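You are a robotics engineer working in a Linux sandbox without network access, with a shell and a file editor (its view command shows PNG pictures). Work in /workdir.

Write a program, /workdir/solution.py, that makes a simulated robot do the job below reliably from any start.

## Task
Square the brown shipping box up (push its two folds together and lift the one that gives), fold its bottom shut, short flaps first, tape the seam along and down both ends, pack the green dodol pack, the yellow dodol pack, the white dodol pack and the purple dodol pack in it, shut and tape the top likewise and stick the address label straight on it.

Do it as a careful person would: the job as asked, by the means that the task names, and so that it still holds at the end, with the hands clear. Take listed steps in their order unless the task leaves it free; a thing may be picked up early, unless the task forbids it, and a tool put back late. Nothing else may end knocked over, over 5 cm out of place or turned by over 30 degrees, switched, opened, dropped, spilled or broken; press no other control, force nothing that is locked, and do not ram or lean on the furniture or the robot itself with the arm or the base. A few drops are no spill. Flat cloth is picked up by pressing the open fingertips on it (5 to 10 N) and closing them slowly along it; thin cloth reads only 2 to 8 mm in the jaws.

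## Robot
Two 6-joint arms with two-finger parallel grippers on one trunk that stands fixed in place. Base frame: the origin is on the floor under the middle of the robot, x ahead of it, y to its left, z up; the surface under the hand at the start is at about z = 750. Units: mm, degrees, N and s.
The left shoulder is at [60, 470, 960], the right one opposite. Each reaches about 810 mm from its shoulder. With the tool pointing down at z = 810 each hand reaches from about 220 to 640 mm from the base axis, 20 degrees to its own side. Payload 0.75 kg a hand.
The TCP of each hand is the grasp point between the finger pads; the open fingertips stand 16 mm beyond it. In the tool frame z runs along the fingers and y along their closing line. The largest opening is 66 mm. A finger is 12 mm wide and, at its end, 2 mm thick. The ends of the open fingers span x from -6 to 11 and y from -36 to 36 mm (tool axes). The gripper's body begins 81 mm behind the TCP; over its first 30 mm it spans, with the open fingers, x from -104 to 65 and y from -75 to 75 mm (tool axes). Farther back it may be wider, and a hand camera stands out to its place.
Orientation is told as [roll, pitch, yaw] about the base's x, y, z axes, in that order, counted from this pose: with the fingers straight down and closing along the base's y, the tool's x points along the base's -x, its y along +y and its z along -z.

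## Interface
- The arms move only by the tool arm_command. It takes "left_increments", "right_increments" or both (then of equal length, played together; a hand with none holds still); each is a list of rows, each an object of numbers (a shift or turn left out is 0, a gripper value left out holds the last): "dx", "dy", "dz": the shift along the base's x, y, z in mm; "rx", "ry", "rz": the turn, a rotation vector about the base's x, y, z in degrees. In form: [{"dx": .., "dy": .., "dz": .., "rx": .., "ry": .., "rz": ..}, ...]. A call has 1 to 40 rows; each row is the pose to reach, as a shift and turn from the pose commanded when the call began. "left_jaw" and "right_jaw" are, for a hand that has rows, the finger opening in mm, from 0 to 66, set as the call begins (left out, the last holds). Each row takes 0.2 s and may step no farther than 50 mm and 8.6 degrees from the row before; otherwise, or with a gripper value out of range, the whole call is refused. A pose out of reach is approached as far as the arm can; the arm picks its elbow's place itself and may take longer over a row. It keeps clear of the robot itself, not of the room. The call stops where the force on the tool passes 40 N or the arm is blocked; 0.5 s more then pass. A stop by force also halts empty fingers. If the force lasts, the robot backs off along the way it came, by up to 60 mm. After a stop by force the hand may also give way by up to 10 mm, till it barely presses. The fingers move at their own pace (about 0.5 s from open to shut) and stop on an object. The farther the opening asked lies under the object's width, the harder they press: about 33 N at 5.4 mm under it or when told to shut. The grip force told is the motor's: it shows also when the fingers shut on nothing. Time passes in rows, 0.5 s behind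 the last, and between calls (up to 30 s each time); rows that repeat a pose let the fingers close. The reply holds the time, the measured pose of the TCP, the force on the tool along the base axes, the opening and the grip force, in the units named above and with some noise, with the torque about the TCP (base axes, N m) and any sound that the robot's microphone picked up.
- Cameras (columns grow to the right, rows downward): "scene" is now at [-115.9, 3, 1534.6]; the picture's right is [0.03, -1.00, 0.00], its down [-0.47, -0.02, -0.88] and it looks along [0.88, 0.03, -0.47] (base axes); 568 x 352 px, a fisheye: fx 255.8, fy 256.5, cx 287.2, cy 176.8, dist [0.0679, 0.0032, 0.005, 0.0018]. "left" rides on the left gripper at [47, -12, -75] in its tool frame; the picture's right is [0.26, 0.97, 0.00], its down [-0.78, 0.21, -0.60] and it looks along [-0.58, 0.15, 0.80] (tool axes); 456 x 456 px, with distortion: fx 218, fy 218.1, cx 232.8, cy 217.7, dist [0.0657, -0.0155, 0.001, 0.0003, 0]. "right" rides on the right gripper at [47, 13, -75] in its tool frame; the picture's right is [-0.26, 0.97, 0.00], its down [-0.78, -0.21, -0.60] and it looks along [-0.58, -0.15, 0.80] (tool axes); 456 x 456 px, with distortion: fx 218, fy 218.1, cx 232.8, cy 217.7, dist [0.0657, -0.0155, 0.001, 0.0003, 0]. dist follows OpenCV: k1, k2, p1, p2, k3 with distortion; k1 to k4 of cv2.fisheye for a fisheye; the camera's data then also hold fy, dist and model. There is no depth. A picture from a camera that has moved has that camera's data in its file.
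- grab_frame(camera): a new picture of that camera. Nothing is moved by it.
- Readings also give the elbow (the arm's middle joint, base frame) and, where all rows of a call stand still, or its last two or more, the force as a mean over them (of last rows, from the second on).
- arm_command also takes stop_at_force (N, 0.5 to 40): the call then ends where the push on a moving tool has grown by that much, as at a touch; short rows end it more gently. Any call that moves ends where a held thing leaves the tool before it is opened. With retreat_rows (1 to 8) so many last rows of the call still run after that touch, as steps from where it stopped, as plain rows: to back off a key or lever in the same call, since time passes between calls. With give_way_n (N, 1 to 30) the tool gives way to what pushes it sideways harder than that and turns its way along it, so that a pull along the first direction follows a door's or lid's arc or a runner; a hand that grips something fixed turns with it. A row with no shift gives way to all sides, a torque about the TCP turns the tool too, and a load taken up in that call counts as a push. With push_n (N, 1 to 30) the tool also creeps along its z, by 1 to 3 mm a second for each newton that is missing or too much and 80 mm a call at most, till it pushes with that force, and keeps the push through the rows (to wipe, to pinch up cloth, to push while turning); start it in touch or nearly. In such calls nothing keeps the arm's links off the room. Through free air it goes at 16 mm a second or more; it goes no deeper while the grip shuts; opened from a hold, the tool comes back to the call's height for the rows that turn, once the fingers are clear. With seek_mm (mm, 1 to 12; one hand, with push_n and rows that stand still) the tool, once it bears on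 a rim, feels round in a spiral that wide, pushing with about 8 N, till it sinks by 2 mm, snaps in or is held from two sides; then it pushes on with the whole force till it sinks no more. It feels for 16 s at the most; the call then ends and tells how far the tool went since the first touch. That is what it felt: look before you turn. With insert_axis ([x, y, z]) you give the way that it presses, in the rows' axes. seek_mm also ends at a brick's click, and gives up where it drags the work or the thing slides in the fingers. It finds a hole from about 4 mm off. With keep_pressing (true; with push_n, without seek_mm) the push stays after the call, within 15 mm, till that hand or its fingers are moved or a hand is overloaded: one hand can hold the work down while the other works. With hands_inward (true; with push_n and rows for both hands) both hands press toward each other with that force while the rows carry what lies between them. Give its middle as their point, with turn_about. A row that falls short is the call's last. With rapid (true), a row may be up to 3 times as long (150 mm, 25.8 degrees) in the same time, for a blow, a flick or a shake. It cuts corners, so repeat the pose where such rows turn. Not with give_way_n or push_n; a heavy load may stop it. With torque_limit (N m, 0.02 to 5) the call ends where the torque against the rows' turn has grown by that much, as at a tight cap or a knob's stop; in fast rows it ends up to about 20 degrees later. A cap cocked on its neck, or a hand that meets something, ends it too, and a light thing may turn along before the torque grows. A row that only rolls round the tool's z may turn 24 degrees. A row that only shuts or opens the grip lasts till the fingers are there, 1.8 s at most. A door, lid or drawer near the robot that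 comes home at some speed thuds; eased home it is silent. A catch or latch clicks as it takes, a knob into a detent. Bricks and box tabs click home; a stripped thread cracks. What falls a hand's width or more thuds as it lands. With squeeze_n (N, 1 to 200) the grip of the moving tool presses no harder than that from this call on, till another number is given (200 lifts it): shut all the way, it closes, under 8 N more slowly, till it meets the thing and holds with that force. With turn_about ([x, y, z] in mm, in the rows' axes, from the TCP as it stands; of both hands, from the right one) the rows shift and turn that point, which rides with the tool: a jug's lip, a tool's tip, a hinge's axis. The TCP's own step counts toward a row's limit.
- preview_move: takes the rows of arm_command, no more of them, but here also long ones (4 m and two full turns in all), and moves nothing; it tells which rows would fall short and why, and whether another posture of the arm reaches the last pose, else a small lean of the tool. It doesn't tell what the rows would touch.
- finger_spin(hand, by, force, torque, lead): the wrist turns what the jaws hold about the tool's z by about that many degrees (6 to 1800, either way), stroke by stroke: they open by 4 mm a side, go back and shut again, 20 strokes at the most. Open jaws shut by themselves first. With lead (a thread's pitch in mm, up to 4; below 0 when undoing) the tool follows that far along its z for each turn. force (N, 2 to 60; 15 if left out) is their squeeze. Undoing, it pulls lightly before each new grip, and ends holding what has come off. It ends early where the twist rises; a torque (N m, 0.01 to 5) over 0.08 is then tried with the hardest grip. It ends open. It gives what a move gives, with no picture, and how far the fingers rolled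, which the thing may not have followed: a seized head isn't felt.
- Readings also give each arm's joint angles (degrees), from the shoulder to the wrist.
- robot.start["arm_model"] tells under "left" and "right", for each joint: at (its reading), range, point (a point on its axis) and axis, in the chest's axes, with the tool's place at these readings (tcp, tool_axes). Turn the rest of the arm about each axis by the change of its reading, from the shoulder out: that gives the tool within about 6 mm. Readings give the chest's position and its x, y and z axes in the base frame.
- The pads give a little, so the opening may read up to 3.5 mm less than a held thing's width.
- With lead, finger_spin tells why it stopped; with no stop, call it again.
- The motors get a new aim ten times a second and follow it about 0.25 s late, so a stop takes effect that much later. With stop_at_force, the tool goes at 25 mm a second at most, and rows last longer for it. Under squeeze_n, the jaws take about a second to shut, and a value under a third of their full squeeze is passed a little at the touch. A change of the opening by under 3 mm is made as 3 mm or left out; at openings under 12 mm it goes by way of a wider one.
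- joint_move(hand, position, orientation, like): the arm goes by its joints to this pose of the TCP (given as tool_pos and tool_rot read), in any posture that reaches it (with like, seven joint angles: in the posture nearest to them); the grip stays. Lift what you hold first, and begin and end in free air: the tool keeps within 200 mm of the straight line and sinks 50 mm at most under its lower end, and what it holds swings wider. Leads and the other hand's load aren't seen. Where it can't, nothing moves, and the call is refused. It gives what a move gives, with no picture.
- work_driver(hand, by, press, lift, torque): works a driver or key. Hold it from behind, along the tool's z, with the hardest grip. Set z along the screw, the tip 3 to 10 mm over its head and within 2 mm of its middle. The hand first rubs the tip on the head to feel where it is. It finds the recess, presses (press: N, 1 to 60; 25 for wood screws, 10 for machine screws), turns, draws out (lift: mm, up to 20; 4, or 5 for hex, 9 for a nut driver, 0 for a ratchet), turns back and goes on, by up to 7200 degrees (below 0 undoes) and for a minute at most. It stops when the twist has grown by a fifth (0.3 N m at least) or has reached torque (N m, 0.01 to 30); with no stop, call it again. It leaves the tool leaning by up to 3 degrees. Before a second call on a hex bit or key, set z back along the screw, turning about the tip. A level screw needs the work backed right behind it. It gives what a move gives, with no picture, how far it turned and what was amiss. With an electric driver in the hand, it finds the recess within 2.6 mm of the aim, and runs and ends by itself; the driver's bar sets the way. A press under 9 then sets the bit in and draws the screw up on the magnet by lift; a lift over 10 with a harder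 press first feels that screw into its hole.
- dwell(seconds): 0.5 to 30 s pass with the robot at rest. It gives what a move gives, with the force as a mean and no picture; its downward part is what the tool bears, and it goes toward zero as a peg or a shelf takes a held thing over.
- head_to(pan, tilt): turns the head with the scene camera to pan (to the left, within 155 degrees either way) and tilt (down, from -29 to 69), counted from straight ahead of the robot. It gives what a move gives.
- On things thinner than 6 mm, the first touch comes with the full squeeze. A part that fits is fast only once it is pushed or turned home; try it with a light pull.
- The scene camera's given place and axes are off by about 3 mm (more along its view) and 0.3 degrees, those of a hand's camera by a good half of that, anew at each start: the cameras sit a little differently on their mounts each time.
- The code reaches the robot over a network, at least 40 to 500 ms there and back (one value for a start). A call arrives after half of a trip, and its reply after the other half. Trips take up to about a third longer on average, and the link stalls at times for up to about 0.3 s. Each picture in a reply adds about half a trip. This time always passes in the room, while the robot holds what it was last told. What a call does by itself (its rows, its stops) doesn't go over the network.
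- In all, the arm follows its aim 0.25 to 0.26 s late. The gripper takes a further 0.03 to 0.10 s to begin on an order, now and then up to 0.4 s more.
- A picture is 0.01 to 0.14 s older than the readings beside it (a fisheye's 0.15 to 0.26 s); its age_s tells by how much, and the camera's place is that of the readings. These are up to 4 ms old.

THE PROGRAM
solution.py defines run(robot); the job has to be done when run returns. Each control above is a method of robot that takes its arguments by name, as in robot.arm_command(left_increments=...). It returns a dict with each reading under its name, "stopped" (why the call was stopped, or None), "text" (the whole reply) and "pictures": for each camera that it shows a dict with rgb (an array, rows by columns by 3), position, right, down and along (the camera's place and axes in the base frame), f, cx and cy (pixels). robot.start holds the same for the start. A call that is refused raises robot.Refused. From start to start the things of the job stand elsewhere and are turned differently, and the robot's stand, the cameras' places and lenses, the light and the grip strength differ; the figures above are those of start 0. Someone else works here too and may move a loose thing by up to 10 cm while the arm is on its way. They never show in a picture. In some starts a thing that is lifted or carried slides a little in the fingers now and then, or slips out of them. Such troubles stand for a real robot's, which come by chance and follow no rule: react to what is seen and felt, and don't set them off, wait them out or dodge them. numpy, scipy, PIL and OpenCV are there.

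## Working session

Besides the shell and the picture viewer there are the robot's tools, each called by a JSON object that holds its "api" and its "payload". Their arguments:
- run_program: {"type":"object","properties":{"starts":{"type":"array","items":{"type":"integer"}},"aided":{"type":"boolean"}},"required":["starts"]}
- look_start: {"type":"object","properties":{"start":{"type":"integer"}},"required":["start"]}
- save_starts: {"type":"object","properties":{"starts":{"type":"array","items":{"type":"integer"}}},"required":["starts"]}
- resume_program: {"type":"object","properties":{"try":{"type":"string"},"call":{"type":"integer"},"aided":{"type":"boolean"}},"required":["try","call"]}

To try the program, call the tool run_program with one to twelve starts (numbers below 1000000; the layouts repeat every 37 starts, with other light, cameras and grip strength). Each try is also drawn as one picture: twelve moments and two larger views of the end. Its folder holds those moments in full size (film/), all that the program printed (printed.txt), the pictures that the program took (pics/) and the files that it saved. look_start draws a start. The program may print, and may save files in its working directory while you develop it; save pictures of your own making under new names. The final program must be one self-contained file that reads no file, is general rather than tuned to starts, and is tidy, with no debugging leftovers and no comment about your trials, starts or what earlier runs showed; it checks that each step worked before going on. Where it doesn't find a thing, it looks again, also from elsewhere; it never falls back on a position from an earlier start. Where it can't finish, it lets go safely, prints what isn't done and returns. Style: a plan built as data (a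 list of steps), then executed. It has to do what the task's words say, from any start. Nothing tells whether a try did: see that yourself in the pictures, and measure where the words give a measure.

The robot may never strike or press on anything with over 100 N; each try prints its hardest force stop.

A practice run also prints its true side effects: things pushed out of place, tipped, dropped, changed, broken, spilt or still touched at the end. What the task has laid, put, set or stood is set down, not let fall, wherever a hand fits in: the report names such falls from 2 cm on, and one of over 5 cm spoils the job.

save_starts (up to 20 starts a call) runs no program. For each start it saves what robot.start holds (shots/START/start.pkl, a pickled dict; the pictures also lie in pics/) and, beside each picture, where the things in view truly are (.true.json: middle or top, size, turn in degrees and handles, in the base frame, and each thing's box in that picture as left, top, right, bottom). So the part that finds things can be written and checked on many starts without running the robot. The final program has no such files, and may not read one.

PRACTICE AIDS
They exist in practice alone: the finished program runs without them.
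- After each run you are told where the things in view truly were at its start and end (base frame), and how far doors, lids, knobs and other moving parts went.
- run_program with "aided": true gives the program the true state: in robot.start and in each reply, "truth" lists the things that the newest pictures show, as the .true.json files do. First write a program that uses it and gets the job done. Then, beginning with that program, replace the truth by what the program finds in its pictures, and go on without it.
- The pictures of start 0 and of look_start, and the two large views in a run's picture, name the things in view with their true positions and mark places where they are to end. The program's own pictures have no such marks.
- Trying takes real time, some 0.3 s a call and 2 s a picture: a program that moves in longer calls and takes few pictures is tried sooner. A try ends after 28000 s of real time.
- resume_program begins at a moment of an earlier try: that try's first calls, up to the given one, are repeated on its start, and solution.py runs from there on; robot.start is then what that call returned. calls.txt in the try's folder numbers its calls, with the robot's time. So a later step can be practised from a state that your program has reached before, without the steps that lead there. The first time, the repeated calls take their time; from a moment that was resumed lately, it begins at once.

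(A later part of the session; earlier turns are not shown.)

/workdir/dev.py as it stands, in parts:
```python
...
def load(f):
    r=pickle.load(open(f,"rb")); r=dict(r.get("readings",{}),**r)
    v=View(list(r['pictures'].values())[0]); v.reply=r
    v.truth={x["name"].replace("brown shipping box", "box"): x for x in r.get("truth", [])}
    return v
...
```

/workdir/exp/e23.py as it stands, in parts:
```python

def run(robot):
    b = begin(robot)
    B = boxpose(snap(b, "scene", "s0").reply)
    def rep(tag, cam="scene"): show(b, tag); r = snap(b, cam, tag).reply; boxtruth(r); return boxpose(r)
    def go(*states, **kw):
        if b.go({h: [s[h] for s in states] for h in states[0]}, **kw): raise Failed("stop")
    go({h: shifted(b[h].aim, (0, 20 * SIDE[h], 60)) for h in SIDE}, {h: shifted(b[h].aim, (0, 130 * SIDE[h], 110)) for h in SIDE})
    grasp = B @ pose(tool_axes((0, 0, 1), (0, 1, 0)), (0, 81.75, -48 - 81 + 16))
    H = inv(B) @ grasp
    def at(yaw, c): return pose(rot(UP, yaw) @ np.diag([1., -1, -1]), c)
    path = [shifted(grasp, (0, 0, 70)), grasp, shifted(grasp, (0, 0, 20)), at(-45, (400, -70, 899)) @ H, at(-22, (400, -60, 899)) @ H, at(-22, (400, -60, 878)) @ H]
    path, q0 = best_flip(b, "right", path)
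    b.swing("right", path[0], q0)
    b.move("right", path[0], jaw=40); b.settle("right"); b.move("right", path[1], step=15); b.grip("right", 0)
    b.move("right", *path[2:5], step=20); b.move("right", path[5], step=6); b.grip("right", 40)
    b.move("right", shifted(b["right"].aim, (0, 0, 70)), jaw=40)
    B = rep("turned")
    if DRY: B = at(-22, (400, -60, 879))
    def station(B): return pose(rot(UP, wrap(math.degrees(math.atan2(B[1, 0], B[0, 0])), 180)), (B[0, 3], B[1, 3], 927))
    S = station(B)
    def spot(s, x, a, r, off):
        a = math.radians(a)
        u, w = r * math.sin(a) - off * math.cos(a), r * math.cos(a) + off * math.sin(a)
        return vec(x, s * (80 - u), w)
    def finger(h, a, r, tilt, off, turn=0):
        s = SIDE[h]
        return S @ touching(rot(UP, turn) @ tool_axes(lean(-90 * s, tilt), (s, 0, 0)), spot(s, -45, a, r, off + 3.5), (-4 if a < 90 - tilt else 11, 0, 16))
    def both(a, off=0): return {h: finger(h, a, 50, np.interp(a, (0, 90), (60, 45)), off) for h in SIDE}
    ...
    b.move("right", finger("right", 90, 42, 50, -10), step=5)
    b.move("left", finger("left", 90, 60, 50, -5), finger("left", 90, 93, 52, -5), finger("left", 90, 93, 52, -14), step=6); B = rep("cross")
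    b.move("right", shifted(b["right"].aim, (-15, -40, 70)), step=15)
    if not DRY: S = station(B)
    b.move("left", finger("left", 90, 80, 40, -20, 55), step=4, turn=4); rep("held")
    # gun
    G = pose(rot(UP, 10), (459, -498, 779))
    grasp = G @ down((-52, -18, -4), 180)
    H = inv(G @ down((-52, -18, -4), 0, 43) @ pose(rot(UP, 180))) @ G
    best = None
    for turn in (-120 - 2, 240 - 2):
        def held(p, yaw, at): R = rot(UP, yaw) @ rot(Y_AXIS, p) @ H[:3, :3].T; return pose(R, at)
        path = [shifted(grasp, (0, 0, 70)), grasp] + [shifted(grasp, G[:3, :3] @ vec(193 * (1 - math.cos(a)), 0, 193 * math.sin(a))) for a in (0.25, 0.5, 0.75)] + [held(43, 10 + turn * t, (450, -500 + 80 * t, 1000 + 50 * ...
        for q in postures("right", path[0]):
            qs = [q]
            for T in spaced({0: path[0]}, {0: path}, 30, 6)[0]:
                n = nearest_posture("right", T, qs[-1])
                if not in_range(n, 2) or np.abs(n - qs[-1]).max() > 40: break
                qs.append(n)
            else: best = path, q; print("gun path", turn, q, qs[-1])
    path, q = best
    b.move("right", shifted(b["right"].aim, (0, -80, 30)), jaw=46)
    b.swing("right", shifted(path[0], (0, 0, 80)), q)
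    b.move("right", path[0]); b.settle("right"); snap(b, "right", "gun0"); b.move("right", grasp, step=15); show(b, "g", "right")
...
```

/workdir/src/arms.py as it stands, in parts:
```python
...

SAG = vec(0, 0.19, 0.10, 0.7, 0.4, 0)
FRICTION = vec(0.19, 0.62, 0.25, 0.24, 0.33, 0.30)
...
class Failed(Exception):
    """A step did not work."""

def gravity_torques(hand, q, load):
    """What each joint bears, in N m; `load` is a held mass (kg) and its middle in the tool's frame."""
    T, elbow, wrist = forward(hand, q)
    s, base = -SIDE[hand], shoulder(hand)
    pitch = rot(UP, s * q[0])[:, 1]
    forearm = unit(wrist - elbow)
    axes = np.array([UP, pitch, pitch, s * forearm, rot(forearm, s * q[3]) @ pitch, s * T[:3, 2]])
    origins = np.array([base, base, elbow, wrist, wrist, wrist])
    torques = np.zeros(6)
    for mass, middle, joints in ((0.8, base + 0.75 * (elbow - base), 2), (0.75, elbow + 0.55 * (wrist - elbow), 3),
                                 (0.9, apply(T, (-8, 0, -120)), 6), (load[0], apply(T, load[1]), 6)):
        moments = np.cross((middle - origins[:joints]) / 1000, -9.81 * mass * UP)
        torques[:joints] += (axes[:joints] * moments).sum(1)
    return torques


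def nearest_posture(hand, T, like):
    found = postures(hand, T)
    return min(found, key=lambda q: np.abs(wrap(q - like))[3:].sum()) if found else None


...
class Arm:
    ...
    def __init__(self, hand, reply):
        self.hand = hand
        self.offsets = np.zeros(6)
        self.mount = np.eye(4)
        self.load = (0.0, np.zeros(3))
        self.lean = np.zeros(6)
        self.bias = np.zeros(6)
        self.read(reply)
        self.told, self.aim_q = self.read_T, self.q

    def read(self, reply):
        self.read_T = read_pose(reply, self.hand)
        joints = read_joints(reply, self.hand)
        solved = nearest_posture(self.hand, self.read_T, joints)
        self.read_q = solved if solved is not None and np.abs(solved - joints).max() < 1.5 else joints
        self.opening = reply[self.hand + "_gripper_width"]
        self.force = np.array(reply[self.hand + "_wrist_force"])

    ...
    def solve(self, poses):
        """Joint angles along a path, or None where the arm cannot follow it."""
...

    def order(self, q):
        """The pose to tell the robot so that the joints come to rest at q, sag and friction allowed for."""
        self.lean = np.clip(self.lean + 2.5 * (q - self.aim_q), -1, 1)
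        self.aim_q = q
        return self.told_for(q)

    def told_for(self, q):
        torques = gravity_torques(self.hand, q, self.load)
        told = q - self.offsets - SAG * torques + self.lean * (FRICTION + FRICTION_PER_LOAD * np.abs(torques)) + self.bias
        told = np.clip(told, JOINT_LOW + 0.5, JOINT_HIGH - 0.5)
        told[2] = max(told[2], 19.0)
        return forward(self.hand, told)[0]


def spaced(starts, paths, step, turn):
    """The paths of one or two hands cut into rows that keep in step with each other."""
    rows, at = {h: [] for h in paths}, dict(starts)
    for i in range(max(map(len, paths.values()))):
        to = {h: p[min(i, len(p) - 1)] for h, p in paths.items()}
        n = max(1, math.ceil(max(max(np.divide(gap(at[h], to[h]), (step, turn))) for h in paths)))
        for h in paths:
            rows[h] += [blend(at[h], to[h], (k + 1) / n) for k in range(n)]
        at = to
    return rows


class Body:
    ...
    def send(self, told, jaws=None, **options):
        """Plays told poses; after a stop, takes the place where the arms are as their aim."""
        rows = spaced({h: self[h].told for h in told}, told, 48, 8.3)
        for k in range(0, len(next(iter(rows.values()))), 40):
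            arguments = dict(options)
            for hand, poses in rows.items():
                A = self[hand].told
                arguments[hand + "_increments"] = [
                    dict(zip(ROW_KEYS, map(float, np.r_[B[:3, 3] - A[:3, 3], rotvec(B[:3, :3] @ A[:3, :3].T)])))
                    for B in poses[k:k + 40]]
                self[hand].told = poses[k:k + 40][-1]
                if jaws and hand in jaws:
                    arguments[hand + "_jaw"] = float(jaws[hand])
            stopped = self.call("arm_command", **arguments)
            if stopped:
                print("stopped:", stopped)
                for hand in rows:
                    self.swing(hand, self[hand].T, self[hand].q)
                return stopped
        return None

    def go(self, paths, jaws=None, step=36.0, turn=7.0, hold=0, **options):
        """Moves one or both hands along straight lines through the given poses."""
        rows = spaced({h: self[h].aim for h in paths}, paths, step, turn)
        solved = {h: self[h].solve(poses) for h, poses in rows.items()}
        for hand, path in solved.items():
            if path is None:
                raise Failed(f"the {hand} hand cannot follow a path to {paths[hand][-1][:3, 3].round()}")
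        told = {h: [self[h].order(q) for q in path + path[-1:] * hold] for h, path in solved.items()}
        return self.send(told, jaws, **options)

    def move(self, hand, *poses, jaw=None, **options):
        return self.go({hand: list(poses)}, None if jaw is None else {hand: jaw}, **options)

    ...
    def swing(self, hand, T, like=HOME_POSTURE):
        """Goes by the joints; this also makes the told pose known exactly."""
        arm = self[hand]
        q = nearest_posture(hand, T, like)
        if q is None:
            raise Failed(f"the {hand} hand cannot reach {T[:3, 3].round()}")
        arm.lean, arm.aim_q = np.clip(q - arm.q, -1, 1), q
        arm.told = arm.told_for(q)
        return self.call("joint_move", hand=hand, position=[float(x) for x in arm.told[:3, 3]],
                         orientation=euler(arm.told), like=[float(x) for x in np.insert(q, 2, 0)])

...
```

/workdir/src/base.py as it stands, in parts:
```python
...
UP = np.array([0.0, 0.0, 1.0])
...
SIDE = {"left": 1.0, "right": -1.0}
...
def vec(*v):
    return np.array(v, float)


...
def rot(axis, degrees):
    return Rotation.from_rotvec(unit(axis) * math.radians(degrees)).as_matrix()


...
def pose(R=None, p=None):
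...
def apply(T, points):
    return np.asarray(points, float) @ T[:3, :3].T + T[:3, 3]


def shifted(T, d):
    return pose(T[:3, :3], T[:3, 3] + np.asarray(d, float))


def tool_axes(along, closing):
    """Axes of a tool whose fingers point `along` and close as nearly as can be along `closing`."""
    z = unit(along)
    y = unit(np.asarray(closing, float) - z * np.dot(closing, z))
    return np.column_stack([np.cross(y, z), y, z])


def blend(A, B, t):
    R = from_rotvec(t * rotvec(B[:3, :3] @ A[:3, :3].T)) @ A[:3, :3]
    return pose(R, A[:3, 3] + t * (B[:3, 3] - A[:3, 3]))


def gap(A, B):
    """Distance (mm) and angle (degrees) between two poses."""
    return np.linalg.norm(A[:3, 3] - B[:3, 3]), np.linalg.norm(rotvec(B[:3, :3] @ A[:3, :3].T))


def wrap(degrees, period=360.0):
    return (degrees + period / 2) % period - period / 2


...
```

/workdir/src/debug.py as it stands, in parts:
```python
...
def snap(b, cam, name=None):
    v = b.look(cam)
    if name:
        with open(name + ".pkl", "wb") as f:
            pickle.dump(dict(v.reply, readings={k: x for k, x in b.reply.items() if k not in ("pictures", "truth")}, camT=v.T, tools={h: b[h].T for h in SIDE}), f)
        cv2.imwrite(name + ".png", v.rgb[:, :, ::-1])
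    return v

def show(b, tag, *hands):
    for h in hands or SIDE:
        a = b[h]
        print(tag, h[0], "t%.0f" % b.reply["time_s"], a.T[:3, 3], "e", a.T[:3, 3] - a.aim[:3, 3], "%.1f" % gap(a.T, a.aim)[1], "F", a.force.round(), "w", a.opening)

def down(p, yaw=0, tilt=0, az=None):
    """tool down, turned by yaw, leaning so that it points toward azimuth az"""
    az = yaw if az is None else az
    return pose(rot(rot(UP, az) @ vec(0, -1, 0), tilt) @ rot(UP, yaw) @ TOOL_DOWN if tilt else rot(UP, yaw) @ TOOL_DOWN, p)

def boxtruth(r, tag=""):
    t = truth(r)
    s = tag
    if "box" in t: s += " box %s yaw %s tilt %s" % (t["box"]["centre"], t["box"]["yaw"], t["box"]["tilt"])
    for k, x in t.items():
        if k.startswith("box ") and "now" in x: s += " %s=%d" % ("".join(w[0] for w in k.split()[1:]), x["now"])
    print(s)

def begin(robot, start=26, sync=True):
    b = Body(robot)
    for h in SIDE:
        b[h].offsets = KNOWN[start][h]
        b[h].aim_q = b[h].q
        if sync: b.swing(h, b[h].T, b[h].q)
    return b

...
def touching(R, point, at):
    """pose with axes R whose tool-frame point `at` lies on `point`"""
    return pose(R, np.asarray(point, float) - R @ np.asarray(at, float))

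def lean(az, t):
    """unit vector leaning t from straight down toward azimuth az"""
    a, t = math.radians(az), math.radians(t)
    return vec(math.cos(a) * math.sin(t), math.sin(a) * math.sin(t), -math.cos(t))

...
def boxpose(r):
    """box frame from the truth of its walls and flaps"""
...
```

```bash
cd /workdir
python3 - <<'E'
s=open('src/arms.py').read()
s=s.replace("SAG = vec(0, 0.19, 0.10, 0.7, 0.4, 0)","SAG = vec(1.0, 0.19, 0.10, 0.7, 0.4, 1.5)")
s=s.replace('''def gravity_torques(hand, q, load):
    """What each joint bears, in N m; `load` is a held mass (kg) and its middle in the tool's frame."""''','''def joint_torques(hand, q, load, push, tip):
    """What each joint bears (N m) with a held `load` (kg, middle) while its `tip` pushes with a force."""''')
s=s.replace('''    for mass, middle, joints in ((0.8, base + 0.75 * (elbow - base), 2), (0.75, elbow + 0.55 * (wrist - elbow), 3),
                                 (0.9, apply(T, (-8, 0, -120)), 6), (load[0], apply(T, load[1]), 6)):
        moments = np.cross((middle - origins[:joints]) / 1000, -9.81 * mass * UP)
''','''    weight = -9.81 * UP
    for force, at, joints in ((0.8 * weight, base + 0.75 * (elbow - base), 2),
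                              (0.75 * weight, elbow + 0.55 * (wrist - elbow), 3),
                              (0.9 * weight, apply(T, (-8, 0, -120)), 6),
                              (load[0] * weight, apply(T, load[1]), 6), (-push, apply(T, tip), 6)):
        moments = np.cross((at - origins[:joints]) / 1000, force)
''')
s=s.replace('''        self.load = (0.0, np.zeros(3))
''','''        self.load = (0.0, np.zeros(3))
        self.push, self.tip = np.zeros(3), vec(0, 0, 16)
''')
s=s.replace('''    def order(self, q):''','''    def order(self, q, push):''')
s=s.replace('''        self.aim_q = q
        return self.told_for(q)''','''        self.aim_q, self.push = q, push
        return self.told_for(q)''')
s=s.replace("gravity_torques(self.hand, q, self.load)","joint_torques(self.hand, q, self.load, self.push, self.tip)")
s=s.replace('''def spaced(starts, paths, step, turn):
    """The paths of one or two hands cut into rows that keep in step with each other."""
    rows, at = {h: [] for h in paths}, dict(starts)
    for i in range(max(map(len, paths.values()))):
        to = {h: p[min(i, len(p) - 1)] for h, p in paths.items()}
        n = max(1, math.ceil(max(max(np.divide(gap(at[h], to[h]), (step, turn))) for h in paths)))
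        for h in paths:
            rows[h] += [blend(at[h], to[h], (k + 1) / n) for k in range(n)]
        at = to
    return rows
''','''def pushing(place):
    """A place on a path is a pose, or a pose and the force to push with there."""
    return place if isinstance(place, tuple) else (place, np.zeros(3))


def spaced(starts, paths, step, turn):
    """The paths of one or two hands cut into rows of pose and push that keep in step with each other."""
    rows, at = {h: [] for h in paths}, {h: pushing(place) for h, place in starts.items()}
    for i in range(max(map(len, paths.values()))):
        to = {h: pushing(p[min(i, len(p) - 1)]) for h, p in paths.items()}
        n = math.ceil(max(max(*np.divide(gap(at[h][0], to[h][0]), (step, turn)),
                              np.linalg.norm(at[h][1] - to[h][1]) / 3, 1) for h in paths))
        for h in paths:
            rows[h] += [(blend(at[h][0], to[h][0], t), at[h][1] + t * (to[h][1] - at[h][1]))
                        for t in np.arange(1, n + 1) / n]
        at = to
    return rows
''')
s=s.replace('''        rows = spaced({h: self[h].told for h in told}, told, 48, 8.3)
''','''        rows = spaced({h: self[h].told for h in told}, told, 48, 8.3)
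        rows = {h: [T for T, _ in places] for h, places in rows.items()}
''')
s=s.replace('''        rows = spaced({h: self[h].aim for h in paths}, paths, step, turn)
        solved = {h: self[h].solve(poses) for h, poses in rows.items()}
        for hand, path in solved.items():
            if path is None:
                raise Failed(f"the {hand} hand cannot follow a path to {paths[hand][-1][:3, 3].round()}")
        told = {h: [self[h].order(q) for q in path + path[-1:] * hold] for h, path in solved.items()}
''','''        rows = spaced({h: (self[h].aim, self[h].push) for h in paths}, paths, step, turn)
        rows = {h: places + places[-1:] * hold for h, places in rows.items()}
        solved = {h: self[h].solve([T for T, _ in places]) for h, places in rows.items()}
        for hand, path in solved.items():
            if path is None:
                raise Failed(f"the {hand} hand cannot follow a path to {rows[hand][-1][0][:3, 3].round()}")
        told = {h: [self[h].order(q, push) for q, (_, push) in zip(solved[h], rows[h])] for h in rows}
''')
s=s.replace('''        arm = self[hand]
        q = nearest_posture(hand, T, like)
''','''        arm = self[hand]
        T, arm.push = pushing(T)
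        q = nearest_posture(hand, T, like)
''')
open('src/arms.py','w').write(s)
s=open('src/debug.py').read()
s=s.replace("for T in spaced({0: path[0]}","for T, _ in spaced({0: path[0]}")
open('src/debug.py','w').write(s)
s=open('exp/e23.py').read()
gun=s[s.index('    # gun'):].replace("for T in spaced(","for T, _ in spaced(").replace("0, 43) @ pose","0, 38) @ pose").replace("held(43,","held(38,")
open('exp/e24.py','w').write('''
def run(robot):
    b = begin(robot, sync=False)
    B = boxpose(snap(b, "scene", "s0").reply)
    def rep(tag, cam="scene"): show(b, tag); r = snap(b, cam, tag).reply; boxtruth(r); return boxpose(r)
    def station(B): return pose(rot(UP, wrap(math.degrees(math.atan2(B[1, 0], B[0, 0])), 180)), (B[0, 3], B[1, 3], 930.5))
    S = station(B)
    def finger(h, x, y, z, tilt, turn=0, roll=0, which=0):
        s = SIDE[h]
        R = rot(UP, turn) @ rot(vec(0, 1, 0), roll) @ tool_axes(lean(-90 * s, tilt), (s, 0, 0))
        return S @ touching(R, (x, y, z), (11, which * s * 34, 16))
    b.swing("right", (finger("right", -45, -34, 0, 47), -8 * UP), b["right"].q)
    b.swing("left", (finger("left", -45, 31, 0, 45), -8 * UP), b["left"].q)
    b.move("right", (finger("right", -45, -38, 0, 55), -11 * UP), step=4, turn=3); rep("sync")
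    b["left"].tip = vec(11, 34, 16)
    b.move("left", *[(finger("left", -11, 31, 0, tilt, turn, roll, 1), -7 * UP) for tilt, turn, roll in ((45, 0, 8), (40, 30, 10), (35, 60, 10))], step=5, turn=4); rep("swung")
    b["left"].tip = vec(11, 0, 16)
    b.move("left", (finger("left", -11, 31, 0, 35, 62, 0, 1), -14 * UP), step=4, turn=3); rep("both")
    b.move("right", finger("right", -45, -38, 12, 55), shifted(finger("right", -45, -80, 70, 55), (0, 0, 0)), step=12); rep("held")
'''+gun)
E
sed -i 's/rot(vec(0, 1, 0), roll) @ tool_axes/rot(vec(0, 1, 0), roll) @ tool_axes/' exp/e24.py
./mk.sh src/base.py src/cam.py src/boxmodel.py src/arms.py src/debug.py exp/e24.py; python3 dry.py runs/030_start26/a90.pkl 2>&1 | tail -3; python3 - <<'E'
import runpy; globals().update(runpy.run_path('/workdir/solution.py'))
R = rot(UP, 30) @ rot(vec(0, 1, 0), 10) @ tool_axes(lean(-90, 40), (1, 0, 0))
T=touching(R,(-11,31,0),(11,34,16)); print(apply(T,(11,-34,16)))
E
```

```text
built
box at [402.3 -58.5 879. ] x [0.92, -0.39, -0.0] z [-0.0, -0.0, -1.0] n 10 err 1.8
gun path 238 [ -8.9  13.1 117.2   0.   49.7 161.1] [  0.7   5.   88.3  45.4  71.3 -76.6]
dry ok, t 595.0
[-69.   -2.5  11.8]
```

```bash
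cd /workdir; ls exp src runs | head -120
```

```text
exp:
cal.py
cal2.py
e1.py
e10.py
e11.py
e12.py
e13.py
e14.py
e15.py
e16.py
e17.py
e18.py
e19.py
e2.py
e20.py
e21.py
e22.py
e23.py
e24.py
e3.py
e4.py
e5.py
e6.py
e7.py
e8.py
e9.py
fit_lag.py
layouts.py

runs:
003_start3
004_start3
005_start3
006_start26
007_start26
008_start26
009_start26
010_start26
011_start26
012_start26
013_start26
014_start26
015_start26
016_start26
017_start26
018_start26
019_start26
020_start26
021_start26
022_start26
023_start26
024_start26
025_start26
026_start26
027_start26
028_start26
029_start26
030_start26

src:
arms.py
base.py
boxmodel.py
cam.py
debug.py
motion0.py
```

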